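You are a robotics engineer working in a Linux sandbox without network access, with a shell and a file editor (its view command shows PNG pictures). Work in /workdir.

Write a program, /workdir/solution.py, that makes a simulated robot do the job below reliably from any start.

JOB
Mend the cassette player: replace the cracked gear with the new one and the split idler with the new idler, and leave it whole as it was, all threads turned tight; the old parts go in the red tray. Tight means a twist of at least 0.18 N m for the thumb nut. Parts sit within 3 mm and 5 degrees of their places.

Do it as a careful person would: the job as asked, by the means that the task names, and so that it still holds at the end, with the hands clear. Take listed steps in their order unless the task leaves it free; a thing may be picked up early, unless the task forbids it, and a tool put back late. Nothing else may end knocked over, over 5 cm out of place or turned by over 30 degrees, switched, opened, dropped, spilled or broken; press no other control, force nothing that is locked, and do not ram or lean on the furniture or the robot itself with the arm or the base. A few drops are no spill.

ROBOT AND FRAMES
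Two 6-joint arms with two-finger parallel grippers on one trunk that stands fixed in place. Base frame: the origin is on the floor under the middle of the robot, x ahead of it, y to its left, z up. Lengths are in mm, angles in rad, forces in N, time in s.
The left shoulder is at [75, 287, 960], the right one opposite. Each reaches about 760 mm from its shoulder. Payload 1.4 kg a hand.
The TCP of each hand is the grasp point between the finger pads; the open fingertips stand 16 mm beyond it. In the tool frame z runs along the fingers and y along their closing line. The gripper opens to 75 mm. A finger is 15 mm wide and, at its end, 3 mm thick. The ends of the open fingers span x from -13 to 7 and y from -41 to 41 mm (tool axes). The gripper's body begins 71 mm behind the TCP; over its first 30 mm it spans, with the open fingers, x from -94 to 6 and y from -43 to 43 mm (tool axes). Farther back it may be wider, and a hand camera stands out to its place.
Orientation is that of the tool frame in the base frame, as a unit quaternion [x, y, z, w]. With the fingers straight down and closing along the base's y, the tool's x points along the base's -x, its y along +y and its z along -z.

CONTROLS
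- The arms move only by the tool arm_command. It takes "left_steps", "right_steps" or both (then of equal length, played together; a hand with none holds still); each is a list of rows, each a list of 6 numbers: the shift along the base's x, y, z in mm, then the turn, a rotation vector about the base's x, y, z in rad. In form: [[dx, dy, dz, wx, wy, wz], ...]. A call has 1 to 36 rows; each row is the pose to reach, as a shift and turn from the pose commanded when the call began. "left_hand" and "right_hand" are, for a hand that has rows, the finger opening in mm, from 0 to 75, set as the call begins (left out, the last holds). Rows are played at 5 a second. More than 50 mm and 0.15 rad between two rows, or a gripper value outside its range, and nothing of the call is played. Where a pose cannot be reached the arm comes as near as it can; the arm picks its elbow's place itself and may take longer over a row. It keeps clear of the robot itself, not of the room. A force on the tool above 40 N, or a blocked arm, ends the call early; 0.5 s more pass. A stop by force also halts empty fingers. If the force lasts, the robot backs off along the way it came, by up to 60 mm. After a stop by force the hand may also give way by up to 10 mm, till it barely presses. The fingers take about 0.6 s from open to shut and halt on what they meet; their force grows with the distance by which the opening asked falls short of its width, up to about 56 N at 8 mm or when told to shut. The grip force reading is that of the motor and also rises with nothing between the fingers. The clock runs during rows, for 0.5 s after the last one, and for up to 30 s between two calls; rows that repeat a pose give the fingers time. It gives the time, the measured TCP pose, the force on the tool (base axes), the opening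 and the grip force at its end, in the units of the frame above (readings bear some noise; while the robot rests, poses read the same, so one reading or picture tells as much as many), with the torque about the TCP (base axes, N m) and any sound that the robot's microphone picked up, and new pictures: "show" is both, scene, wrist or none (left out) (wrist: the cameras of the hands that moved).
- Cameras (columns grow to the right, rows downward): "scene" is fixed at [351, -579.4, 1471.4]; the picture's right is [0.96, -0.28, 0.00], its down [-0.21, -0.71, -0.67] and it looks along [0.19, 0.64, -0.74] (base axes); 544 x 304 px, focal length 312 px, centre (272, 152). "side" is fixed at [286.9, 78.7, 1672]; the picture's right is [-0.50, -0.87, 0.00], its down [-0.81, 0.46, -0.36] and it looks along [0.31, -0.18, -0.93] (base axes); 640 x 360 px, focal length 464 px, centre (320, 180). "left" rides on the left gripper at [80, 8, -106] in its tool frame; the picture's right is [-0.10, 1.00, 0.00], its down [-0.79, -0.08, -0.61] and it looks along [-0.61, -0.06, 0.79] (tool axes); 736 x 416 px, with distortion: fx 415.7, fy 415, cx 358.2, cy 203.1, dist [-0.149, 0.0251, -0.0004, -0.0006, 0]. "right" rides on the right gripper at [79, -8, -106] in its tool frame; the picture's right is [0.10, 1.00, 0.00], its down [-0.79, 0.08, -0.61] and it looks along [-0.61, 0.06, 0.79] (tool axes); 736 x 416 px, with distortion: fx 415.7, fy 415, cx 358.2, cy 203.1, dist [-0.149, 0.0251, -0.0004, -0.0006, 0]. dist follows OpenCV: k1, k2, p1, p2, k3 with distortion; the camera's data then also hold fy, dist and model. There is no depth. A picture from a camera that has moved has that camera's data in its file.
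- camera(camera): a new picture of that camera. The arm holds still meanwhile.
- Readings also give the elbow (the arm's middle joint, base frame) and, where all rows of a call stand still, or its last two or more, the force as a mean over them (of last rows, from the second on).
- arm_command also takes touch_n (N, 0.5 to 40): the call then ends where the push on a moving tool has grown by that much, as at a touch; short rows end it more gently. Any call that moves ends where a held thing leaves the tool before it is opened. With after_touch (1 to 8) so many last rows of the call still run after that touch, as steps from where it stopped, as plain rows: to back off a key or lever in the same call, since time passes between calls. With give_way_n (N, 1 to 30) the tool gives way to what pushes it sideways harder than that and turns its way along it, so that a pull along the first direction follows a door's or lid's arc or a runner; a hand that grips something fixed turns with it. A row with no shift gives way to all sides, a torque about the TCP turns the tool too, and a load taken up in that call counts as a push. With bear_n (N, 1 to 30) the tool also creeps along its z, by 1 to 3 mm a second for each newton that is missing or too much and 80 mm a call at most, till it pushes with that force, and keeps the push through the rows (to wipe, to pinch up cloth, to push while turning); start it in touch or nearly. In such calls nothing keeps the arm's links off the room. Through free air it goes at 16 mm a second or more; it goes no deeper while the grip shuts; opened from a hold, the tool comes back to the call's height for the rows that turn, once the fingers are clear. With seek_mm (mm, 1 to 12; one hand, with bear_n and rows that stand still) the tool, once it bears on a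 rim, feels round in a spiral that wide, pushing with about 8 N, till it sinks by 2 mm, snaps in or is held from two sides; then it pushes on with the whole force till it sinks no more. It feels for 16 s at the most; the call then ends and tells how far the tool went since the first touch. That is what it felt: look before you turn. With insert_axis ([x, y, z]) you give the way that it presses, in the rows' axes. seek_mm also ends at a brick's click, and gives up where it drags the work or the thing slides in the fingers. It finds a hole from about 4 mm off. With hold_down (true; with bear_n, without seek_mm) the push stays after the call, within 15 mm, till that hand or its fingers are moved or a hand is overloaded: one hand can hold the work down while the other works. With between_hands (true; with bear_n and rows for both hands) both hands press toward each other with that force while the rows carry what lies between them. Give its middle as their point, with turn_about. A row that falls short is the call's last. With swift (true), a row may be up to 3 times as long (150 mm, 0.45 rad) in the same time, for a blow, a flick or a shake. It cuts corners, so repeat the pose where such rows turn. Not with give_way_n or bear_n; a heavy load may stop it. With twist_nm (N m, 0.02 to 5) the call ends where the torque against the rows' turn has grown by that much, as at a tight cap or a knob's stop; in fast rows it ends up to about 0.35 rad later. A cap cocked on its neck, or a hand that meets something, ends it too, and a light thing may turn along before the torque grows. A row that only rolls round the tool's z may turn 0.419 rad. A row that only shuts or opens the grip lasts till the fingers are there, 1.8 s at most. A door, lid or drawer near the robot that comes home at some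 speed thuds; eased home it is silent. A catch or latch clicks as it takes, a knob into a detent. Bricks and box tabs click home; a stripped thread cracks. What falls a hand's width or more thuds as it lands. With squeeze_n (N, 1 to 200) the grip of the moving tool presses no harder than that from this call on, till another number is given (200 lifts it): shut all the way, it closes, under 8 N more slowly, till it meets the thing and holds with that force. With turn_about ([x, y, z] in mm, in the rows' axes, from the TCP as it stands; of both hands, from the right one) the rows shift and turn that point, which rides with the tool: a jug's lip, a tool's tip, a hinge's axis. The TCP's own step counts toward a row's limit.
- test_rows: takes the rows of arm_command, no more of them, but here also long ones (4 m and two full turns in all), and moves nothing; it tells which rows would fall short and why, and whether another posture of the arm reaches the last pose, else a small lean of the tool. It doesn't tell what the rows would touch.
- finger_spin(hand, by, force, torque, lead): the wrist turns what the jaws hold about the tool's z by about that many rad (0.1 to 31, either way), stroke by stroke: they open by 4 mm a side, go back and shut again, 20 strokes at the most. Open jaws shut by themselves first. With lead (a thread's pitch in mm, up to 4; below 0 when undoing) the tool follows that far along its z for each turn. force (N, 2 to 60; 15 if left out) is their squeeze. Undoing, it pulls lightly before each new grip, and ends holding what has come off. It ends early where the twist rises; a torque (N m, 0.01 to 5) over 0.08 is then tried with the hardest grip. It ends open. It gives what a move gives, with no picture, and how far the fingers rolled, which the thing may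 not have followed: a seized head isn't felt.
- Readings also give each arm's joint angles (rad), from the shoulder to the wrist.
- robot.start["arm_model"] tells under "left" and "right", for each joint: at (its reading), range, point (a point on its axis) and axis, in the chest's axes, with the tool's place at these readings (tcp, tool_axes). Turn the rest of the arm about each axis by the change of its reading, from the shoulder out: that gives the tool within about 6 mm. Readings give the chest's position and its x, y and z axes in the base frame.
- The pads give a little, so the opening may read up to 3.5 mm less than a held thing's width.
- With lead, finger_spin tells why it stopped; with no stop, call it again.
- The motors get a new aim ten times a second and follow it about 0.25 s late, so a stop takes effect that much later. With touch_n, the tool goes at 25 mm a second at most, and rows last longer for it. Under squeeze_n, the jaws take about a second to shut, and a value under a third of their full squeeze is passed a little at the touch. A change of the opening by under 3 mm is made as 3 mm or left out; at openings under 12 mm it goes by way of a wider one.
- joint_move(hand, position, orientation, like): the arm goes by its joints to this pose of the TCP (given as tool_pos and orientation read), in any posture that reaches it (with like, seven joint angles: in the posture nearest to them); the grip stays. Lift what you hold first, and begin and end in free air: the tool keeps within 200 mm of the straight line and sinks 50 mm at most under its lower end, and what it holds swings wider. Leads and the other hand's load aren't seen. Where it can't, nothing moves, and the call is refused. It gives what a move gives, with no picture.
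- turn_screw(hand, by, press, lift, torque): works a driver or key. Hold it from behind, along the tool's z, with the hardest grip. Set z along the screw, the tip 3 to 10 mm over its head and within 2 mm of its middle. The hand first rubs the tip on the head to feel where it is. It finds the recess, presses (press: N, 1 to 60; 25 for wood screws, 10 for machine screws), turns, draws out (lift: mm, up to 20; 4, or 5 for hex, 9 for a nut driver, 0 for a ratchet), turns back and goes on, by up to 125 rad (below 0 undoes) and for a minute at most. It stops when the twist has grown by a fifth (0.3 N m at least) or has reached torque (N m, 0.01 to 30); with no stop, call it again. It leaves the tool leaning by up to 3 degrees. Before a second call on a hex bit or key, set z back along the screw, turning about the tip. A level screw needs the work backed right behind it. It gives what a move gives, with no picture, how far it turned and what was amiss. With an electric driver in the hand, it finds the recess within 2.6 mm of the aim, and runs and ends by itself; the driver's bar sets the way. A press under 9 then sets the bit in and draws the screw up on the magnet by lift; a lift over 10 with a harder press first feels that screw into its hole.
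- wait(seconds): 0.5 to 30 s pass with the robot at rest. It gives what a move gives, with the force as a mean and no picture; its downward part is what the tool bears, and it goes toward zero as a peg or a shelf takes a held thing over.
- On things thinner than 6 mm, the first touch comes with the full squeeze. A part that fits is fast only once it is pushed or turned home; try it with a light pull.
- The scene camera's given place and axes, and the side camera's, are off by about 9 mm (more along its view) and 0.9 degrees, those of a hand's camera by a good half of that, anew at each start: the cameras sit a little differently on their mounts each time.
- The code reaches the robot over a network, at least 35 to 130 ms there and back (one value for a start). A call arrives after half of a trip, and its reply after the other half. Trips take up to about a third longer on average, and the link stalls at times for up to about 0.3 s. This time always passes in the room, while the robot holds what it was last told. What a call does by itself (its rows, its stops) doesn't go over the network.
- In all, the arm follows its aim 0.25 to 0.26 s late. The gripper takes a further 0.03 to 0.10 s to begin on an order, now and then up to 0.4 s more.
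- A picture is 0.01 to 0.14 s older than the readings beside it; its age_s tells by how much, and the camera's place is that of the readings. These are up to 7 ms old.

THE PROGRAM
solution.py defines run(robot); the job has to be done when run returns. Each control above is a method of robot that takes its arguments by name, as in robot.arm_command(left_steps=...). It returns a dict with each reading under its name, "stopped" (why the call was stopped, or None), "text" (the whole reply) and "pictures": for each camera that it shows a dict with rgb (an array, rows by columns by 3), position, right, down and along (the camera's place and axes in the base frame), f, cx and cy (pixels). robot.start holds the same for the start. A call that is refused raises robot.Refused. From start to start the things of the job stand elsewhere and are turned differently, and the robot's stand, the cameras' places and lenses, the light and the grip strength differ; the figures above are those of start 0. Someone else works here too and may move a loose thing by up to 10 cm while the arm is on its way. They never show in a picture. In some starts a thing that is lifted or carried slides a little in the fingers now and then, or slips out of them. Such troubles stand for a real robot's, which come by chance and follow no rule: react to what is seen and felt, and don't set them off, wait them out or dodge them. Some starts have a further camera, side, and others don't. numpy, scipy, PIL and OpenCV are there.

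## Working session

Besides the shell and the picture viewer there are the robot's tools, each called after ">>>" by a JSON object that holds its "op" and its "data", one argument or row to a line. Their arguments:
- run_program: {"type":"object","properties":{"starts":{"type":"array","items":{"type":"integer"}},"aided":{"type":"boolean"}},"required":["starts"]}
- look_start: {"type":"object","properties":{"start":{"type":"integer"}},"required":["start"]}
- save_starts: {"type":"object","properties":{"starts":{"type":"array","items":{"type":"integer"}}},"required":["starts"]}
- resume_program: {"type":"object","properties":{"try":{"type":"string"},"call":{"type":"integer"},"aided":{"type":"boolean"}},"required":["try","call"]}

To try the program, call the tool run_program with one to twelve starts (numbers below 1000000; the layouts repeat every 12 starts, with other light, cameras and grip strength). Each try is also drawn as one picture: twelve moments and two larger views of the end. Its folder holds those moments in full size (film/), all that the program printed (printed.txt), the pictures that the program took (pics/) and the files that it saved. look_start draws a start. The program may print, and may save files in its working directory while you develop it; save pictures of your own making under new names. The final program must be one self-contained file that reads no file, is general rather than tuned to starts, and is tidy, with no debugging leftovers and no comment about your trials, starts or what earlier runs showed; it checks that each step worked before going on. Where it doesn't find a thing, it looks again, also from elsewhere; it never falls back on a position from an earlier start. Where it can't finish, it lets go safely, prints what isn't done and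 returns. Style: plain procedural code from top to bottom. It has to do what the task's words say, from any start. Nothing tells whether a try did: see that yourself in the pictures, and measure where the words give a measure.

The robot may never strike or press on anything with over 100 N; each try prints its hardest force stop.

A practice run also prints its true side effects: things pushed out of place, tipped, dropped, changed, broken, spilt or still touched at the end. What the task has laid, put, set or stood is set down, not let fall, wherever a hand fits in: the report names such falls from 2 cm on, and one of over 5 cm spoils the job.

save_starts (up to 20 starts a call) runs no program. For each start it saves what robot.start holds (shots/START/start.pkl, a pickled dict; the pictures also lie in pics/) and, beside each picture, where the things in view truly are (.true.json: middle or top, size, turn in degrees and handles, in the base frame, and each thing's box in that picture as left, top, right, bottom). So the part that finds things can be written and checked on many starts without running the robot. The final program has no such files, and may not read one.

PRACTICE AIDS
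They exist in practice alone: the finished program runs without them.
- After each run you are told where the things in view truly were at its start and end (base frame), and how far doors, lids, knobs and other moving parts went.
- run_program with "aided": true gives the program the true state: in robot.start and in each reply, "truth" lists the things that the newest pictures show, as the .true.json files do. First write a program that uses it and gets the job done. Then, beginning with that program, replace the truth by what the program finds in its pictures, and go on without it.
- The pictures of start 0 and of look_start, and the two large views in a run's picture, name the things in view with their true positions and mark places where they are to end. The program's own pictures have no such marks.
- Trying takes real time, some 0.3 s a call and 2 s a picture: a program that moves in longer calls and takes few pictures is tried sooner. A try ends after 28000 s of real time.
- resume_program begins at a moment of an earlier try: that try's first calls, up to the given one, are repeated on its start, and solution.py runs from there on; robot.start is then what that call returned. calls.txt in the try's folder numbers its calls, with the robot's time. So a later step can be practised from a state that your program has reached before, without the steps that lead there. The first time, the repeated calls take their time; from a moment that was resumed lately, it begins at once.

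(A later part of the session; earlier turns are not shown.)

```bash
cd /workdir; ls; wc -l src2/*; cat b.sh; cat dr.sh; cat drop.txt; cat sumr.sh
```

```text
b.sh
ba0.pkl
ba0.py
build.sh
dims.py
dr.sh
drop.txt
e1.py
e2.py
e3.py
e50.py
e51.py
e52.py
e53.py
ed.py
explore_head.py
final_048.py
fing.py
fing2.py
kin.py
kk.py
kk2.py
km.py
lay.py
m103.py
mont.py
mos.py
off.py
pics
pm.pkl
pm.py
resume.txt
runs
shots
solution.py
spot.pkl
src
src2
src2_bak030
src2_bak036
src2_bak048
src_old1
start0
sumr.sh
t1.py
t2.py
t213.py
t3.py
t4.py
t5.py
t6.py
t7.py
t8.py
t_find.py
t_map.py
t_spot.py
t_spot2.py
tmp1.py
tmp2.py
tmp3.py
tmp4.py
tmp5.py
tmp6.py
tperch.py
tprep.py
uptest.py
v
v.png
vis.py
zoom.py
  542 src2/a.py
  609 src2/b.py
  627 src2/c.py
  102 src2/dev.py
   48 src2/x_drop.py
   21 src2/x_edge.py
   15 src2/x_flip.py
   21 src2/x_lost.py
   14 src2/x_prep.py
   11 src2/x_seek.py
   10 src2/x_shift.py
   38 src2/x_tight.py
   25 src2/x_torque.py
    5 src2/x_two.py
 2088 total
#!/bin/bash
cd /workdir/src2
if [ "$1" = final ]; then cat a.py b.py c.py | grep -v '  # dev$' > ../solution.py; else cat a.py b.py c.py dev.py "$@" > ../solution.py; fi
python3 -c "import ast;ast.parse(open('../solution.py').read())"
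d=$(ls -d /workdir/runs/* | tail -1); awk '/DROP/{printf "\n"; $1="";$3=""; printf "%s", $0} /pick out/{n++; printf "."} /SURPRISE/{printf " %s%s",$4,$2} /TROUBLE/{printf " TROUBLE"} /tipping/{printf " tip"} /bad grip/{printf " badgrip"} /   slid/{printf " SLID"} /   held/{printf " HELD"} /SETTLE/{printf " SETTLE"} /stopped in/{printf " STOP"}' $d/log.txt | sed 's/\.0,/,/g' | cut -c1-260; echo; tail -2 $d/printed.txt | cut -c1-200
outer_thumb_nut 7 9 mix
#!/bin/bash
for d in $(ls -d /workdir/runs/$1_start* | sort -t t -k3 -n); do echo "--- $(basename $d) $(head -c 70 $d/printed.txt | head -1)"; awk '/=== step/{st=$5} /CAUGHT/{c[st]++} /SURPRISE/{s=s" ["$1" "$2" s"st" "$4"]"} /left the tool/{s=s" [LEFT s"st"]"} /REFUSED/{s=s" [REF]"} /BIG LEAD/{s=s" [LEAD]"} /SETTLE/{s=s" [SETTLE s"st"]"} /   slid/{s=s" [SLID]"} / floor /{if($5>2.5||$5<-2.5)s=s" [floor s"st" "$5"]"} / stroke /{if($4>0)s=s" [stroke "$4"]"} END{for(k in c)s=s" caught s"k":"c[k]; print s}' $d/log.txt | cut -c1-400; done
```

```bash
cd /workdir; cat src2/a.py
```

```text
"""Mend the cassette player: swap its gear and idler, close it up tight and put the old parts in the red tray.

Lengths are in mm and angles in rad, and a pose is a 4 x 4 matrix. The arms read their own poses only roughly, so each
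arm first calibrates itself on the player, and every grasp and insertion is aimed with the hand camera by fitting the
outlines of the things to the picture. A step that meets a surprise frees the hand, looks again and starts over.
"""
from types import SimpleNamespace

import cv2
import numpy as np
from scipy.ndimage import gaussian_filter1d
from scipy.optimize import least_squares
from scipy.spatial import cKDTree
from scipy.spatial.transform import Rotation

TABLE = 740.0                 # height of the table top
CLEAR = TABLE + 118           # the TCP travels at this height or above
PLATE = 32.0                  # height of the player's deck plate over the table
CASE = (-160, 90, -70, 70)    # the player's case about the reel's axis: x from, to, y from, to
KEYS = (-72, 70, -88, -70)    # its row of keys
BODY = (-160, 90, -88, 70)    # both together
MOTOR = (-39, 46.8, 46)       # the top of its motor
TRAYS = {'red': (160, 130, 25), 'blue': (240, 170, 12)}
JOINTS = [0, 1, 3, 4, 5, 6]   # the joints that move, among the seven readings
FLEX = 1.5                    # how far the arm bends under a light touch
THREAD = 6.0                  # how far a thumb nut runs on its stud
LOW = 1.9                     # a thumb nut that seems no farther up than this may be on its seat
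REACH = 452                   # farthest from the shoulder that an upright hand can swing round a thumb nut
TIGHT = 0.34                  # twist for the thumb nuts in N m, well over the 0.18 that is asked
TIPPING = (-.66, .82)         # least and greatest pitch of a hand whose fingertips are on the table
FULL = 200                    # squeeze_n that leaves the grip unlimited

# Colour of a thing against its surroundings, as a direction in RGB; ANY takes every contrast.
ANY, LIGHT, DARK = (0, 0, 0), (.58, .58, .58), (-.58, -.58, -.58)
BRASS, BLUE, GREEN, STEEL = (.9, .3, -1.2), (-1., -.2, 1.2), (-1., 1.2, -.6), (-.4, .2, 1.2)

# How far a thing may be from where it is expected: along x, y, z and about them.
ROUGHLY = (15, 15, 15, .07, .07, .07)
LYING = (6, 6, 1.5, .004, .004, .08)
LEANING = (8, 8, 8, .2, .2, .08)
FLAT = (4, 4, .1, .003, .003, .05)
PINNED = (.4, .4, 4, .01, .01, .01)
IN_HAND = (2, 2, 1.5, .02, .02, .03)

# Outline of a finger in the tool frame, with y counted from its pad.
FINGER = np.array([[-31.5, .6, -18.4], [-5.2, -.05, 14.6], [5.6, .35, 16],
                   [6.75, 2.6, 15.2], [6.8, 7.4, -12], [6.9, 12.6, -24.9]])


class Surprise(Exception):
    """The 'part', its 'lie', the 'player', the 'tray' or the 'way' is not as expected; the step can be tried again."""


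class Trouble(Exception):
    """The job cannot go on."""


# ---------------------------------------------------------------- poses

inv = np.linalg.inv


def frame(place=(0, 0, 0), turn=(0, 0, 0)):
    T = np.eye(4)
    T[:3, :3] = cv2.Rodrigues(np.array(turn, float))[0]
    T[:3, 3] = place
    return T


def put(T, points):
    return np.asarray(points, float) @ T[:3, :3].T + T[:3, 3]


def gap(A, B):
    """Shift and turn, in the outer axes, that lead from pose A to pose B."""
    return np.r_[B[:3, 3] - A[:3, 3], Rotation.from_matrix(B[:3, :3] @ A[:3, :3].T).as_rotvec()]


def shifted(T, move):
    return frame(T[:3, 3] + move[:3], move[3:]) @ frame(-T[:3, 3]) @ T


def blend(A, B, share):
    return shifted(A, gap(A, B) * share)


def raised(T, by):
    return frame([0, 0, by]) @ T


def spun(T, angle):
    return T @ frame(turn=[0, 0, angle])


def heading(T):
    return np.arctan2(T[1, 0], T[0, 0])


def level(T, height=TABLE):
    return frame([*T[:2, 3], height], [0, 0, heading(T)])


def apart(A, B):
    """About how far the rim of the player moves between two poses."""
    move = gap(A, B)
    return np.linalg.norm(move[:2]) + 150 * abs(move[5])


def down(place, yaw, pitch=0.0):
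    """Tool pose with the fingers down, their tips tilted by pitch toward the direction yaw."""
    return frame(place, [0, 0, yaw]) @ frame(turn=[0, -pitch, 0]) @ np.diag([-1., 1, -1, 1])


def at_height(xy, z):
    return np.c_[xy, np.broadcast_to(z, len(xy))]


# ---------------------------------------------------------------- shapes of the things

def drum(x, y, radius, z0, z1, tint=None, count=None):
    """Upright cylinder, as points on its outline with their outward normals; without a tint it only hides things."""
    angles = np.linspace(0, 2 * np.pi, count or int(10 + 2.5 * radius), endpoint=False)
    out = np.c_[np.cos(angles), np.sin(angles)]
    return dict(xy=[x, y] + radius * out, out=out, z0=z0, z1=z1, tint=tint)


def face(x, radius, z, tint, count=None):
    """Round patch or hole on top of a part."""
    return drum(x, 0, radius, z + .02, z + .02, tint, count)


def slab(x0, x1, y0, y1, z0, z1, tint=None):
    corners = np.array([[x0, y0], [x1, y0], [x1, y1], [x0, y1], [x0, y0]], float)
    xy, out = [], []
    for a, b in zip(corners, corners[1:]):
        length = np.linalg.norm(b - a)
        way, count = (b - a) / length, int(2 + length / 3)
        xy.append(np.linspace(a + way, b - way, count))
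        out.append(np.tile([way[1], -way[0]], (count, 1)))
    return dict(xy=np.vstack(xy), out=np.vstack(out), z0=z0, z1=z1, tint=tint)


def wheel(radius, x0, x1, height, tint):
    """Cylinder that lies along x, as the points of its two rims."""
    rim = drum(0, height, radius, 0, 0)['xy']
    return dict(rims=np.vstack([np.insert(rim, 0, x, 1) for x in (x0, x1)]), z1=height + radius, tint=tint)


def moved(solids, T):
    return [dict(s, xy=s['xy'] @ T[:2, :2].T + T[:2, 3], out=s['out'] @ T[:2, :2].T,
                 z0=s['z0'] + T[2, 3], z1=s['z1'] + T[2, 3]) for s in solids]


def box_rim(T, box, z=0.0):
    return put(T, at_height(slab(*box, 0, 0)['xy'][::2], z))


def box_distance(T, box, points):
    """Distance on the table from a box at pose T; below zero inside it."""
    xy = put(inv(T), at_height(np.atleast_2d(points)[:, :2], TABLE))[:, :2]
    beyond = np.maximum(np.array(box)[::2] - xy, xy - np.array(box)[1::2])
    return np.linalg.norm(np.maximum(beyond, 0), axis=1) + np.minimum(beyond.max(1), 0)


def new_part(name, solids, size, grip, seat, pin, along=0.0, threaded=False, fitted=True):
    """A part is size wide and is gripped with the fingertips grip over its foot, along from its middle.

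    It belongs at seat in the player, over a pin whose top is at height pin. It is either fitted (a nut: up over its
    seat), or in a hand, or it lies at place; it is astray from when it was lost until it is laid down again.
    """
    return SimpleNamespace(name=name, solids=solids, size=size, grip=grip, seat=frame(seat), pin=pin, along=along,
                           round=not along, threaded=threaded, fitted=fitted, lie='upright', up=0.0, place=None,
                           astray=False, wrong=[])


def shape_nut(nut, lie):
    """Give a thumb nut the shape and the grip that it has when it lies that way."""
    bore = face(0, 3.05, 14, DARK, 10)
    nut.lie, nut.round = lie, lie != 'on edge'
    nut.solids, nut.grip = {'upright': ([drum(0, 0, 12.6, 4, 14, BRASS), bore], 6.5),
                            'neck up': ([drum(0, 0, 12.6, 0, 10, BRASS), drum(0, 0, 7, 10, 14, ANY), bore], 1),
                            'on edge': ([wheel(12.6, -5, 5, 12.6, BRASS), wheel(7, -9, -5, 12.6, BRASS)], 7)}[lie]
    return nut


def describe_player(job):
    job.deck = [slab(-153.9, 83.7, -63.5, 63.4, 31.9, 31.9, LIGHT), slab(-150.8, -70.9, 12.1, 60, 31.9, 32.8, GREEN),
                drum(-118.8, -26, 30.9, 31.9, 36.1, DARK), drum(*MOTOR[:2], 13.6, PLATE, MOTOR[2])]
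    job.deck += [drum(x, y, 2.3, 31.9, 33.2, STEEL) for x, y in ((76.2, -57), (-75.2, -56.9), (76, 57.8))]
    job.deck += [drum(x, 0, 5.8, 31.9, 53, BRASS) for x in (-65, 65)]
    bar = [slab(-78, 78, -11, 11, 0, 8, ANY), face(-65, 3.7, 8, ANY), face(0, 3.1, 8, ANY), face(65, 3.7, 8, ANY)]
    bore = face(0, 2.55, 8.9, DARK, 16)
    gear = [drum(0, 0, 21.2, 0, 8.8), face(0, 21.2, 8.8, ANY), bore]
    idler = [drum(0, 0, 17.35, 0, 8.8, DARK), face(0, 12.05, 8.8, BRASS), bore]
    gear_seat, idler_seat = (-24, -22, 32.8), (20.5, 20.4, 33)
    job.nuts = [shape_nut(new_part(name, [], 25, 0, (x, 0, 61), 70.5, threaded=True), 'upright')
                for name, x in (('outer thumb nut', 65), ('inner thumb nut', -65))]
    job.bar = new_part('bridge bar', bar, 22, 1.5, (0, 0, 53), 70.5, along=14)
    job.reel = new_part('reel wheel', [drum(0, 0, 25.1, 10.5, 18.2, BLUE)], 50, 11, (0, 0, 33), 60)
    job.old = [new_part('cracked gear', [drum(0, 0, 21, 0, 8.7, BRASS)], 42, 1, gear_seat, 44.5),
               new_part('split idler', [drum(0, 0, 17.35, 0, 8.8, ANY), idler[1]], 35, 1, idler_seat, 44.5)]
    job.new = [new_part('new gear', gear, 42, 1, gear_seat, 44.5, fitted=False),
               new_part('new idler', idler, 35, 1, idler_seat, 44.5, fitted=False)]
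    job.parts = job.nuts + [job.bar, job.reel] + job.old + job.new


def player_solids(job, doubted=None):
    """The player and the parts that are fitted to it; a doubted part only hides things."""
    return job.deck + [dict(s, tint=None) if p is doubted else s
                       for p in job.parts if p.fitted for s in moved(p.solids, raised(p.seat, p.up))]


def pose_of(arm, part):
    return arm.player @ raised(part.seat, part.up) if part.fitted else part.place


def spine(part, T):
    """Points on top of a part such that discs of its width about them cover it."""
    return put(T, [[x, 0, part.solids[0]['z1']] for x in (np.linspace(-68, 68, 9) if part.along else [0])])


def other_parts(job, part):
    return [p for p in job.parts if p is not part and (p.fitted or p.place is not None)]


# ---------------------------------------------------------------- fitting outlines to a picture

def project(pic, points):
    """Pixels of points given in the camera's frame."""
    depth = np.maximum(points[..., 2], 1.0)
    x, y = points[..., 0] / depth, points[..., 1] / depth
    k1, k2, p1, p2, k3 = pic.get('dist', np.zeros(5))
    r2 = x * x + y * y
    gain = 1 + r2 * (k1 + r2 * (k2 + r2 * k3))
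    u = x * gain + 2 * p1 * x * y + p2 * (r2 + 2 * x * x)
    v = y * gain + 2 * p2 * x * y + p1 * (r2 + 2 * y * y)
    return np.stack([pic['f'] * u + pic['cx'], pic.get('fy', pic['f']) * v + pic['cy']], -1)


def paint(image, pixels, value, margin=7):
    hull = cv2.convexHull(np.clip(pixels, -3000, 3000).astype(np.int32))
    cv2.fillConvexPoly(image, hull, value)
    cv2.polylines(image, [hull], True, value, margin)


def outline(pic, T, solid):
    rims = solid['rims'] if 'rims' in solid else np.vstack([at_height(solid['xy'], solid[z]) for z in ('z0', 'z1')])
    return project(pic, put(T, rims))


def contour(pic, T, solid):
    """Points and tangents of the line that bounds a solid as the camera sees it."""
    if 'rims' not in solid:
        near = ((inv(T)[:2, 3] - solid['xy']) * solid['out']).sum(1) > 0
        heights = np.where(near, solid['z0'], solid['z1'])
        return np.c_[at_height(solid['xy'], heights), at_height(solid['out'][:, ::-1] * [-1, 1], 0)]
    hull = cv2.convexHull(outline(pic, T, solid).astype(np.float32), clockwise=True, returnPoints=False)
    loop = solid['rims'][np.append(hull, hull[0])]
    run = np.r_[0, np.cumsum(np.linalg.norm(np.diff(loop, axis=0), axis=1))]
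    points = np.transpose([np.interp(np.arange(0, run[-1], 2), run, values) for values in loop.T])
    return np.c_[points, np.gradient(points, 2, axis=0)]


def edges(pic, T, solids, hidden):
    """Rows of point, tangent and tint for the outline points of solids at pose T that the camera can see."""
    top = np.full(hidden.shape, -1e4, np.float32)
    rows = []
    for s in sorted(solids, key=lambda s: s['z1']):
        paint(top, outline(pic, T, s), float(s['z1']))
        if s['tint'] is not None:
            line = contour(pic, T, s)
            rows.append(np.c_[line, np.tile([*s['tint'], s['z1']], (len(line), 1))])
    top[hidden] = 1e4
    rows = np.vstack(rows)
    pixels = project(pic, put(T, rows[:, :3]))
    inside = (pixels > 4).all(1) & (pixels < np.array(top.shape[::-1]) - 5).all(1)
    rows, (u, v) = rows[inside], pixels[inside].astype(int).T
    return rows[top[v, u] <= rows[:, 9] + .01]


def edge_hits(image, pixels, normals, tints, reach, span):
    """Offsets along each normal at which the colour steps the right way, and how much each of them counts."""
    offsets = np.arange(-reach, reach + .01, .5)
    profile = 0
    for aside in np.linspace(-span, span, 5):
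        line = (pixels + aside * normals[:, ::-1] * [1, -1])[:, None] + offsets[:, None] * normals[:, None]
        profile += cv2.remap(image, line.astype(np.float32), None, cv2.INTER_LINEAR, None, cv2.BORDER_REPLICATE) / 5
    slope = 2 * gaussian_filter1d(profile, 2.0, axis=1, order=1)
    step = np.where(tints[:, None].any(2), -(slope * tints[:, None]).sum(2), np.linalg.norm(slope, axis=2))
    step /= gaussian_filter1d(profile.mean(2), 4.0, axis=1) + 25
    before, here, after = step[:, :-2], step[:, 1:-1], step[:, 2:]
    peak = (here > before) & (here >= after) & (here > .012)
    fine = (before - after) / np.minimum(2 * (before - 2 * here + after), -1e-9)
    return offsets[1:-1] + .5 * np.clip(fine, -1, 1), peak * np.minimum(here / .06, 1) ** 2


def fit(pic, guess, edges_at, spread, reach, span=1.5):
    """Move a pose in the camera's frame until its edges lie on those of the picture, searching reach pixels wide.

    Gives the pose, the share of edge points that found an edge, and the information matrix.
    """
    image = pic['rgb'].astype(np.float32)
    prior = np.diag(1 / np.square(spread))
    x = np.zeros(6)
    while True:
        T = guess @ frame(x[:3], x[3:])
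        rows = edges_at(T)
        if len(rows) < 8:
            return T, 0.0, prior
        pixels = project(pic, put(T, rows[:, :3]))
        along = project(pic, put(T, rows[:, :3] + .1 * rows[:, 3:6])) - pixels
        normals = along[:, ::-1] * [-1, 1] / np.linalg.norm(along, axis=1, keepdims=True)
        nudged = [project(pic, put(guess @ frame(y[:3], y[3:]), rows[:, :3])) for y in x + 1e-4 * np.eye(6)]
        J = ((nudged - pixels) * normals).sum(2).T / 1e-4
        offsets, strength = edge_hits(image, pixels, normals, rows[:, 6:9], reach + 3, span)
        change = np.zeros(6)
        for sigma in np.geomspace(reach / 2, max(reach / 6, .6), 8):
            votes = strength * np.exp(-.5 * ((offsets - (J @ change)[:, None]) / sigma) ** 2)
            total = votes.sum(1)
            aim, weight = (votes * offsets).sum(1) / (total + 1e-9), total / (total + .15)
            information = J.T @ (J * weight[:, None]) / (2 * sigma) ** 2
            change = np.linalg.solve(information + prior, J.T @ (weight * aim) / (2 * sigma) ** 2 - prior @ x)
        x = x + change
        if reach <= 3:
            DEV.dbg = pic, pixels + normals * aim[:, None], weight  # dev
            return guess @ frame(x[:3], x[3:]), weight.mean(), information
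        reach = max(3, reach / 2)


def fit_solids(view, solids, guess, spread, reach, span=1.5):
    """As fit, for solids that are expected at a pose in the room."""
    T, quality, information = fit(view.pic, inv(view.cam) @ guess,
                                  lambda T: edges(view.pic, T, solids, view.hidden), spread, reach, span)
    return view.cam @ T, quality, information


def fit_part(view, part, guess, spread, reaches, doubt=.15):
    """Best pose and quality for a part; a fit that ignores its colours counts less by doubt."""
    plain = [dict(s, tint=s['tint'] and ANY) for s in part.solids]
    fits = []
    for reach in reaches:
        for solids, less in ((part.solids, 0), (plain, doubt)):
            T, quality, _ = fit_solids(view, solids, guess, spread, reach, 3)
            fits.append((T, quality - less))
            DEV.fits.append((quality - less, DEV.dbg, gap(guess, T)))  # dev
    DEV.best(part.name)  # dev
    return max(fits, key=lambda f: f[1])


def fit_loose(view, part, guess, spread, reaches=(10, 30)):
    """As fit_part, but a part that is astray may also lean on something."""
    if part.fitted or not part.astray:
        return fit_part(view, part, guess, spread, reaches)
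    fits = [fit_part(view, part, level(guess, guess[2, 3]), spread, reaches)]
    if part.lie != 'on edge':
        T, quality = fit_part(view, part, guess, LEANING, reaches)
        if T[2, 2] > min(.75, guess[2, 2] - .15) and -12 < T[2, 3] - guess[2, 3] < 25 and T[2, 3] > TABLE - 3:
            fits.append((T, quality - .08))
    return max(fits, key=lambda f: f[1])


def without(view, T, solids, margin=7):
    """The view without what solids at pose T hide."""
    mask = view.hidden.astype(np.uint8)
    for solid in solids:
        paint(mask, outline(view.pic, inv(view.cam) @ T, solid), 1, margin)
    return SimpleNamespace(pic=view.pic, cam=view.cam, hidden=mask > 0)


def finger_edges(opening):
    rows = []
    for side in (1, -1):
        corners = (FINGER + [0, opening / 2, 0]) * [1, side, 1]
        for a, b, count in zip(corners, corners[1:], (14, 5, 3, 12, 8)):
            way = (a - b) * side / np.linalg.norm(b - a)
            rows.append(np.c_[a + np.linspace(.12, .88, count)[:, None] * (b - a), np.tile([*way, *DARK], (count, 1))])
    return np.vstack(rows)


def finger_mask(pic, mount, opening):
    mask = np.zeros(pic['rgb'].shape[:2], np.uint8)
    root = np.array([FINGER[0], FINGER[4], [7, 0, -12], [7, 28, -58], [7, 30, -72], [-70, 0, -72], [7, 0, -72]])
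    pieces = [(piece + [0, opening / 2, 0]) * [1, side, 1] for piece in (FINGER[:5], root) for side in (1, -1)]
    for piece in pieces + [[[7, y, z] for y in np.linspace(-70, 70, 9) for z in (-59, -90)]]:
        paint(mask, project(pic, put(inv(mount), piece)), 1)
    return mask > 0


# ---------------------------------------------------------------- finding things in a picture

def top_view(view, centre, half, grain):
    """A level patch about centre as seen from above: its colours, where it is visible, and its points."""
    x, y = np.meshgrid(*(np.arange(-h, h + .01, grain) for h in half))
    points = np.stack([x, y, 0 * x], -1) + centre
    ahead = put(inv(view.cam), points)
    pixels = project(view.pic, ahead).astype(np.float32)
    seen = (cv2.remap((~view.hidden).astype(np.uint8), pixels, None, cv2.INTER_NEAREST) > 0) & (ahead[..., 2] > 20)
    blur = max(.3, .4 * grain * view.pic['f'] / np.linalg.norm(view.cam[:3, 3] - centre))
    smooth = cv2.GaussianBlur(view.pic['rgb'].astype(np.float32), (0, 0), blur)
    return cv2.remap(smooth, pixels, None, cv2.INTER_LINEAR, None, cv2.BORDER_REPLICATE), seen, points


def mosaic(views, centre, half, slant=9.0):
    """Median of the top views, each used only where its camera looks down steeply enough."""
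    layers = []
    for view in views:
        rgb, seen, points = top_view(view, np.array(centre, float), half, 3.0)
        seen &= np.linalg.norm(points[..., :2] - view.cam[:2, 3], axis=2) < slant * (view.cam[2, 3] - centre[2])
        layers.append(np.ma.array(rgb, mask=np.repeat(~seen[..., None], 3, 2)))
    return np.ma.median(np.ma.stack(layers), 0).filled(0), points


def hues(rgb):
    """Redness, blueness and brightness, little changed by the strength of the light."""
    r, g, b = np.moveaxis(np.asarray(rgb, np.float32), -1, 0)
    total = r + g + b + 30
    return np.stack([(r - g) / total, (b - (r + g) / 2) / total, .15 * np.log(total)], -1)


def coloured(rgb, name):
    r, g, b = np.moveaxis(rgb / (rgb.sum(-1, keepdims=True) + 30), -1, 0)
    return {'red': (r - g > .17) & (g - b < .06),
            'brass': (r - b > .17) & (g - b > .11) & (r - g > -.01) & (r - g < .15),
            'blue': (b - r > .11) & (b - g > .06),
            'green': (g - r > .07) & (g - b > .01)}[name]


def patches(mask, points):
    """The connected areas of a mask as points on the table, largest first."""
    mask = cv2.morphologyEx(mask.astype(np.uint8), cv2.MORPH_OPEN, np.ones((3, 3), np.uint8))
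    count, labels = cv2.connectedComponents(mask)
    return sorted((points[labels == k][:, :2] for k in range(1, count)), key=len, reverse=True)


def rectangle(points):
    centre, sides, angle = cv2.minAreaRect(points.astype(np.float32))
    return frame([*centre, TABLE], [0, 0, np.radians(angle + 90 * (sides[1] > sides[0]))]), np.sort(sides)[::-1]


def peaks(score, count, radius):
    found = []
    for _ in range(count):
        _, best, _, pixel = cv2.minMaxLoc(score)
        found.append((best, pixel))
        cv2.circle(score, pixel, radius, -1, -1)
    return found


def spot_player(view, centre):
    """Rough poses for the player, best first, from matching a coloured sketch of it at every turn."""
    grain, limit = 4.0, np.float32([.08, .1, 9])
    x, y = np.meshgrid(np.arange(-174, 105, grain), np.arange(-99, 85, grain))
    sketch = np.tile(np.float32([50, 100, 80]), x.shape + (1,))
    for x0, x1, y0, y1, colour in ((*CASE, (55, 55, 60)), (-154, 84, -63, 63, (130, 127, 108)),
                                   (-151, -71, 12, 60, (45, 105, 55)), (-72, -49, -88, -70, (170, 60, 60)),
                                   (-47, 70, -88, -70, (180, 180, 180))):
        sketch[(x > x0) & (x < x1) & (y > y0) & (y < y1)] = colour
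    for x0, y0, radius, colour in ((-119, -26, 31, (60, 60, 65)), (-24, -22, 21, (170, 140, 70)),
                                   (0, 0, 25, (100, 110, 135))):
        sketch[np.hypot(x - x0, y - y0) < radius] = colour
    sketch = cv2.GaussianBlur(np.clip(hues(sketch), -limit, limit), (0, 0), 1.0)
    rgb, seen, _ = top_view(view, centre, (440, 440), grain)
    scene = np.clip(hues(rgb), -limit, limit)
    scene[~seen] = scene[seen].mean(0) if seen.any() else 0
    middle = (len(scene) - 1) / 2
    found, poses = [], []
    for degrees in range(0, 360, 4):
        turned = cv2.warpAffine(scene, cv2.getRotationMatrix2D((middle, middle), degrees, 1), scene.shape[:2],
                                borderMode=cv2.BORDER_REPLICATE)
        for score, pixel in peaks(cv2.matchTemplate(turned, sketch, cv2.TM_CCOEFF_NORMED), 3, 12):
            origin = (np.array(pixel) - middle) * grain - [x[0, 0], y[0, 0]]
            found.append((score, frame(centre, [0, 0, np.radians(degrees)]) @ frame([*origin, -PLATE])))
    for _, T in sorted(found, key=lambda f: -f[0]):
        if len(poses) < 8 and all(apart(T, other) > 55 for other in poses):
            poses.append(T)
    return poses


def spot_part(view, part, centre, half):
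    """Rough poses for a part that lies flat at the height of centre, from matching the directions of its edges."""
    grain = 1.5
    rgb, seen, points = top_view(view, np.add(centre, [0, 0, part.solids[0]['z1']]), (half, half), grain)
    smooth = cv2.GaussianBlur(np.log(rgb + 25), (0, 0), 1.0)
    slope = np.gradient(smooth, axis=1) + 1j * np.gradient(smooth, axis=0)
    field = (slope ** 2).sum(2) / ((np.abs(slope) ** 2).sum(2) + .003) * seen
    found = []
    for yaw in np.arange(0, np.pi, .05) if part.along else [0]:
        rims = moved([s for s in part.solids if np.ptp(s['xy']) > 10], frame(turn=[0, 0, yaw]))
        cells = np.round(np.vstack([s['xy'] for s in rims]) / grain).astype(int)
        normals = np.vstack([s['out'] for s in rims]) @ [1, 1j]
        reach = np.abs(cells).max()
        kernel = np.zeros((2 * reach + 1,) * 2, complex)
        np.add.at(kernel, (cells[:, 1] + reach, cells[:, 0] + reach), normals ** 2 / len(normals))
        score = sum(cv2.filter2D(f(field).astype(np.float32), -1, f(kernel), borderType=cv2.BORDER_CONSTANT)
                    for f in (np.real, np.imag))
        found += [(best, frame([*points[v, u, :2], centre[2]], [0, 0, yaw])) for best, (u, v) in peaks(score, 5, 8)]
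    return [T for score, T in sorted(found, key=lambda f: -f[0]) if score > .3]


def in_sight(view, part, T):
    """Share of the outline of a part at pose T that is in the picture and not hidden."""
    pixels = outline(view.pic, inv(view.cam) @ T, part.solids[0]).astype(np.float32)
    return cv2.remap((~view.hidden).astype(np.uint8), pixels[None], None, cv2.INTER_NEAREST).mean()


def shows_holes(view, T):
    """Whether dark holes show where a bridge bar at pose T has them, which tells it from other straight edges."""
    count = 0
    for hole in put(T, [[x, 0, 8] for x in (-65, 0, 65)]):
        rgb, seen, points = top_view(view, hole, (9, 9), 1.0)
        light, radius = rgb.sum(2), np.linalg.norm(points - hole, axis=2)
        ring, middle = light[np.abs(radius - 7.5) < 1], light[radius < 4]
        count += seen.all() and np.percentile(ring, 10) > 1.4 * np.percentile(middle, 25)
    return count >= 2


def spot_brass(view, player, centre, half):
    """Rough poses for brass things of a thumb nut's size at the height of centre, apart from the player's works."""
    view = without(view, player, [slab(-76, 76, -44, 14, PLATE, 72)])
    rgb, seen, points = top_view(view, np.add(centre, [0, 0, 9]), (half, half), 1.5)
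    return [frame([*patch.mean(0), centre[2]]) for patch in patches(coloured(rgb, 'brass') & seen, points)
            if 110 < len(patch) < 450 and np.ptp(patch, axis=0).max() < 45]


def spot_tray(views, name):
    """The tray of that colour, or None."""
    length, breadth, height = TRAYS[name]
    for slant in (1.0, 1.4):
        rgb, points = mosaic(views, [450, 0, TABLE + height], (360, 600), slant)
        for patch in patches(coloured(rgb, name), points)[:3]:
            T, sides = rectangle(patch)
            log('tray', name, slant, T[:2, 3], sides)  # dev
            if np.abs(sides - [length, breadth]).max() < 17:
                return SimpleNamespace(pose=T, box=np.array([-length, length, -breadth, breadth]) / 2, height=height)
    return None


def red_under(view, part, place):
    """Whether the red tray's floor shows at and around place."""
    rgb, seen, _ = top_view(view, place[:3, 3], (part.size / 2 + 8,) * 2, 2.0)
    log('   red', coloured(rgb, 'red')[seen].sum(), seen.sum(), seen.size)  # dev
    return coloured(rgb, 'red')[seen].sum() >= .6 * seen.sum()
```

```bash
cd /workdir; sed -n 1,330p src2/b.py
```

```text
# ---------------------------------------------------------------- the arms

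def read_tool(arm):
    reply = arm.job.reply
    return frame(reply[arm.side + '_tool_pos'], Rotation.from_quat(reply[arm.side + '_orientation']).as_rotvec())


def joints(arm):
    return np.array(arm.job.reply[arm.side + '_joint angles'])[JOINTS]


def width(arm):
    return arm.job.reply[arm.side + '_grip_width']


def new_arm(job, side):
    """An arm's model and state.

    span keeps the elbow bent and the wrist off its stops; fix corrects the six joint readings, the shoulder's pose and
    the tool's pose; mount is the camera's pose on the tool; player is the player's pose as this arm last saw it; goal
    is the commanded pose; held is the pose of the part in the hand, in the tool frame.
    """
    model = job.reply['arm_model'][side]
    axes, points, zero, span = (np.array(model[key], float)[JOINTS] for key in ('axis', 'point', 'at', 'range'))
    span[2, 0], span[3] = .55, .97 * span[3]
    arm = SimpleNamespace(job=job, side=side, axes=axes / np.linalg.norm(axes, axis=1, keepdims=True), points=points,
                          zero=zero, span=span, chest=frame(job.reply['chest position']),
                          tool=frame(model['tcp'], Rotation.from_matrix(np.transpose(model['tool_axes'])).as_rotvec()),
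                          fix=np.zeros(18), player=None, shut=False, part=None, held=None, out=True)
    arm.goal = read_tool(arm)
    pic = job.reply['pictures'][side]
    axes = np.array([pic['right'], pic['down'], pic['along']]).T
    given = inv(arm.goal) @ frame(pic['position'], Rotation.from_matrix(axes).as_rotvec())
    T, quality, _ = fit(pic, inv(given), lambda T: finger_edges(width(arm)), (5, 5, 7, .006, .006, .006), 40)
    log('mount %.2f' % quality)  # dev
    arm.mount = inv(T) if quality > .3 else given
    return arm


def forward(arm, q):
    """Tool pose and Jacobian of the arm's model at joint angles q."""
    T, ways, places = arm.chest, [], []
    for axis, point, angle in zip(arm.axes, arm.points, q - arm.zero):
        ways.append(T[:3, :3] @ axis)
        places.append(put(T, point))
        link = frame(turn=axis * angle)
        link[:3, 3] = point - link[:3, :3] @ point
        T = T @ link
    T = T @ arm.tool
    return T, np.c_[np.cross(ways, T[:3, 3] - places), ways].T


def corrected(arm, q, fix):
    return frame(fix[6:9], fix[9:12]) @ forward(arm, q + fix[:6])[0] @ frame(fix[12:15], fix[15:])


def tool_pose(arm):
    """Where the tool truly is."""
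    q = joints(arm)
    return corrected(arm, q, arm.fix) @ inv(forward(arm, q)[0]) @ read_tool(arm)


def joint_step(J, miss, damping):
    scale = np.repeat([1, 200], 3)
    J = J * scale[:, None]
    return J.T @ np.linalg.solve(J @ J.T + damping * np.eye(6), miss * scale)


def solve(arm, T, q=None):
    """Joint readings that truly bring the tool nearest to T, searched for from q on, and by how much they miss it."""
    goal = inv(frame(arm.fix[6:9], arm.fix[9:12])) @ T @ inv(frame(arm.fix[12:15], arm.fix[15:]))
    if q is None:
        q = np.array([np.arctan2(*(goal[1::-1, 3] - arm.points[0, 1::-1])) * arm.axes[0, 2], .7, 1.3, 1.1, 1.57, 0])
    for _ in range(40):
        q = np.clip(q, *arm.span.T)
        here, J = forward(arm, q + arm.fix[:6])
        miss = gap(here, goal)
        step = joint_step(J, miss, 9)
        step = joint_step(J * np.where(step > 0, q < arm.span[:, 1], q > arm.span[:, 0]), miss, 9)
        if np.abs(step).max() < 2e-4:
            break
        q = q + step * min(1, .6 / np.abs(step).max())
    return np.clip(q, *arm.span.T), np.linalg.norm(miss * np.repeat([1, 200], 3))


def shoulder(arm):
    return put(frame(arm.fix[6:9], arm.fix[9:12]), [*arm.points[0, :2], TABLE + 100])[:2]


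def bearing(arm, T):
    return np.arctan2(*(T[:2, 3] - shoulder(arm))[::-1])


def distance(arm, T):
    return np.linalg.norm(T[:2, 3] - shoulder(arm))


def nearest_arm(job, T):
    return min(job.arms, key=lambda arm: distance(arm, T))


def holders(job, part):
    return [arm for arm in job.arms if arm.part is part]


def reach_cost(arm, T):
    """Above zero where the arm falls short of T, is nearly stretched, or has its wrist near a stop."""
    q, miss = solve(arm, T)
    return miss + 30 * (max(0, .75 - q[2]) + max(0, abs(q[3]) - 1.4) + max(0, abs(q[5]) - 1.85))


# ---------------------------------------------------------------- moving

def play(arm, rows, opening=None, **options):
    """Play rows and keep track of the commanded pose. A lost part or a stop that was not asked for is a surprise."""
    job, rows = arm.job, np.array(rows, float)
    if opening is not None:
        options[arm.side + '_hand'], arm.shut = float(opening), opening == 0
    try:
        job.reply = job.robot.arm_command(**{arm.side + '_steps': np.round(rows, 5).tolist()}, **options)
    except job.robot.Refused as refusal:
        log('REFUSED', refusal)  # dev
        raise Surprise('way') from refusal
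    DEV.said()  # dev
    stopped = job.reply['stopped']
    if stopped or 'out of reach' in job.reply['text'] or 'now the measured' in job.reply['text']:
        arm.goal = read_tool(arm)
    else:
        arm.goal = shifted(arm.goal, rows[-1])
    if arm.part and width(arm) < arm.part.size - 6:
        raise Surprise('part')
    if stopped and not ('twist_nm' in options and 'torque' in stopped):
        raise Surprise('way')
    return job.reply


def lead(arm):
    """How far the command lies ahead of the tool; beyond the joints' friction it tells of a push."""
    return gap(read_tool(arm), arm.goal)


def straight(move, count):
    return np.arange(1, count + 1)[:, None] / count * move


def glide(arm, T, pace=20.0, gain=1.0):
    """Go straight toward T, by pace mm a row."""
    q = joints(arm)
    miss = (gap(tool_pose(arm), T).reshape(2, 3) @ frame(turn=arm.fix[9:12])[:3, :3]).ravel()
    truly, as_read = forward(arm, q + arm.fix[:6])[1], forward(arm, q)[1]
    move = gain * (miss + (as_read - truly) @ joint_step(truly, miss, 25))
    count = np.ceil(max(np.linalg.norm(move[:3]) / pace, np.linalg.norm(move[3:]) / .1))
    play(arm, straight(move, int(np.clip(count, 1, 36))))


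def sweep(arm, poses, **options):
    """Follow a path of poses that begins where the tool is."""
    q, path = joints(arm), []
    for T in poses:
        q = solve(arm, T, q)[0]
        path.append(forward(arm, q)[0] @ inv(corrected(arm, q, arm.fix)) @ T)
    return play(arm, [gap(path[0], T) for T in path[1:]], **options)


def travel(arm, T, opening=None):
    """Go to T through free air by turning the joints evenly."""
    start, end = joints(arm), solve(arm, T)[0]
    legs = int(np.abs(end - start).max() / 1.8) + 1
    for stop in np.linspace(start, end, legs + 1)[1:]:
        for count in range(1, 37):
            path = [forward(arm, q)[0] for q in np.linspace(joints(arm), stop, count + 1)]
            rows = np.array([gap(path[0], pose) for pose in path])
            steps = np.diff(rows, axis=0)
            if np.linalg.norm(steps[:, :3], axis=1).max() < 35 and np.linalg.norm(steps[:, 3:], axis=1).max() < .14:
                break
        play(arm, rows[1:], opening)
    if np.linalg.norm(lead(arm)[:3]) > 14: log('BIG LEAD', lead(arm) * DEG)  # dev


def settle(arm, T, within, tries=6, points=((0, 0, 16),)):
    """Correct for the soft joints until points of the tool frame are where T puts them, or the hand is held up."""
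    for _ in range(tries):
        here = tool_pose(arm)
        miss = put(T, points) - put(here, points)
        if lead(arm)[2] < -14 or np.linalg.norm(lead(arm)[:2]) > 20:
            log('SETTLE blocked', lead(arm))  # dev
            return
        if (np.linalg.norm(miss[:, :2], axis=1).max() < within and abs(miss[:, 2].mean()) < max(2, 1.5 * within)
                and np.linalg.norm(gap(here, T)[3:]) < .025):
            return
        glide(arm, T, gain=.7)


def touch_down(arm, T, depth):
    """Step down over T until the hand stops following; False if it gets depth below T without a touch."""
    stalls = 0
    for _ in range(25):
        height = tool_pose(arm)[2, 3]
        if height <= T[2, 3] - depth:
            DEV.flush()  # dev
            return False
        glide(arm, raised(blend(tool_pose(arm), raised(T, height - T[2, 3]), .5), -4), 2.1)
        stalls = stalls + 1 if height - tool_pose(arm)[2, 3] < 1.2 else 0
        DEV.steps.append('%.1f/%.0f' % (height - tool_pose(arm)[2, 3], lead(arm)[2]))  # dev
        if stalls > 1 and lead(arm)[2] < -10.5:
            break
    DEV.flush()  # dev
    return True


def relax(arm, upward=1.0):
    """Take the command back to where the tool is, so that it pushes no more."""
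    move = [0, 0, upward, 0, 0, 0] - lead(arm)
    play(arm, straight(move, int(max(np.linalg.norm(move[:3]) / 6, np.linalg.norm(move[3:]) / .1)) + 1))


def high(T):
    return raised(T, max(CLEAR - T[2, 3], 15))


def rise(arm):
    """Go up to the travelling height, as straight as the arm can."""
    glide(arm, corrected(arm, solve(arm, high(tool_pose(arm)), joints(arm))[0], arm.fix), 12)


def fingers(arm, opening, **options):
    play(arm, np.zeros((1, 6)), opening, **options)


def home(arm):
    if arm.out:
        travel(arm, down([290, 1.15 * arm.points[0, 1], 960], 0), 0)
    arm.out = False


def use(arm):
    """Only one arm at a time is out over the table."""
    for other in arm.job.arms:
        if other is not arm:
            home(other)
    arm.out = True
    arm.job.busy = arm


# ---------------------------------------------------------------- looking

def snap(arm):
    """A view: the hand camera's picture, its true pose, and the pixels that the fingers hide."""
    pic = play(arm, np.zeros((2, 6)), show='wrist')['pictures'][arm.side]
    DEV.keep(arm, pic)  # dev
    return SimpleNamespace(pic=pic, cam=tool_pose(arm) @ arm.mount, hidden=finger_mask(pic, arm.mount, width(arm)))


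def past_load(arm, view):
    return without(view, tool_pose(arm) @ arm.held, arm.part.solids, 15) if arm.part else view


def look_at(arm, target, turn, pitch, away):
    """View of a point from about that far away, with the hand turned and tilted so against the arm's direction."""
    use(arm)
    way = bearing(arm, frame(target))
    options = []
    for lean in np.arange(0, .65, .08):
        T = frame(turn=lean * np.array([np.sin(way), -np.cos(way), 0])) @ down((0, 0, 0), way + turn, pitch)
        cam = T @ arm.mount
        ray = cam[:3, :3] @ [0, -.18, 1]
        far = max(away, (target[2] - cam[2, 3] - CLEAR - 45 * bool(arm.part)) / ray[2])
        options.append(frame(target - cam[:3, 3] - far * ray) @ T)
    travel(arm, min(options, key=lambda T: max(reach_cost(arm, T), .5)), 0)
    return past_load(arm, snap(arm))


def see_player(arm, view, doubted=None):
    view, solids = past_load(arm, view), player_solids(arm.job, doubted)
    T, quality, _ = fit_solids(view, solids, arm.player, (4, 4, 3, .01, .01, .02), 12)
    if quality < .6:
        other, better, _ = fit_solids(view, solids, arm.player, (12, 12, 4, .02, .02, .06), 40)
        if better > quality + .03:
            T, quality = other, better
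    DEV.draw('player %.2f' % quality)  # dev
    log('   look %.2f' % quality, gap(arm.player, T) * DEG)  # dev
    if quality < .42:
        raise Surprise('player')
    arm.player = T


def look(arm):
    """A view of the player from close by, which also corrects where this arm has it."""
    view = snap(arm)
    see_player(arm, view)
    return view


def see_part(view, part, guess, spread, reaches=(10, 30)):
    T, quality = fit_loose(view, part, guess, spread, reaches)
    if quality < .42:
        part.wrong.append(spine(part, guess).mean(0))
        raise Surprise('part')
    return T


def see_lie(view, nut):
    """Note how a loose nut lies; it is a surprise if that is not as was thought."""
    def best(lie, yaws, bonus=0.0):
        fits = [fit_loose(view, shape_nut(nut, lie), spun(nut.place, yaw), LYING) for yaw in yaws]
        T, quality = max(fits, key=lambda f: f[1])
        return quality + bonus, lie, T

    thought = nut.lie
    options = [best('upright', [0]), best('neck up', [0], .12)]
    if options[0][0] < .77:
        options.append(best('on edge', np.arange(12) * np.pi / 6, .05))
    quality, lie, T = max(options, key=lambda option: option[0])
    log('   lie', [(o[1], '%.2f' % o[0]) for o in options])  # dev
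    if quality < .55:
        shape_nut(nut, thought).wrong.append(spine(nut, nut.place).mean(0))
        raise Surprise('part')
    shape_nut(nut, lie).place = T
    if lie != thought:
        raise Surprise('lie')


def see_held(arm, view):
    T, quality = fit_part(view, arm.part, tool_pose(arm) @ arm.held, IN_HAND, (6, 16), 0)
    if quality > .45:
        arm.held = inv(tool_pose(arm)) @ T
```

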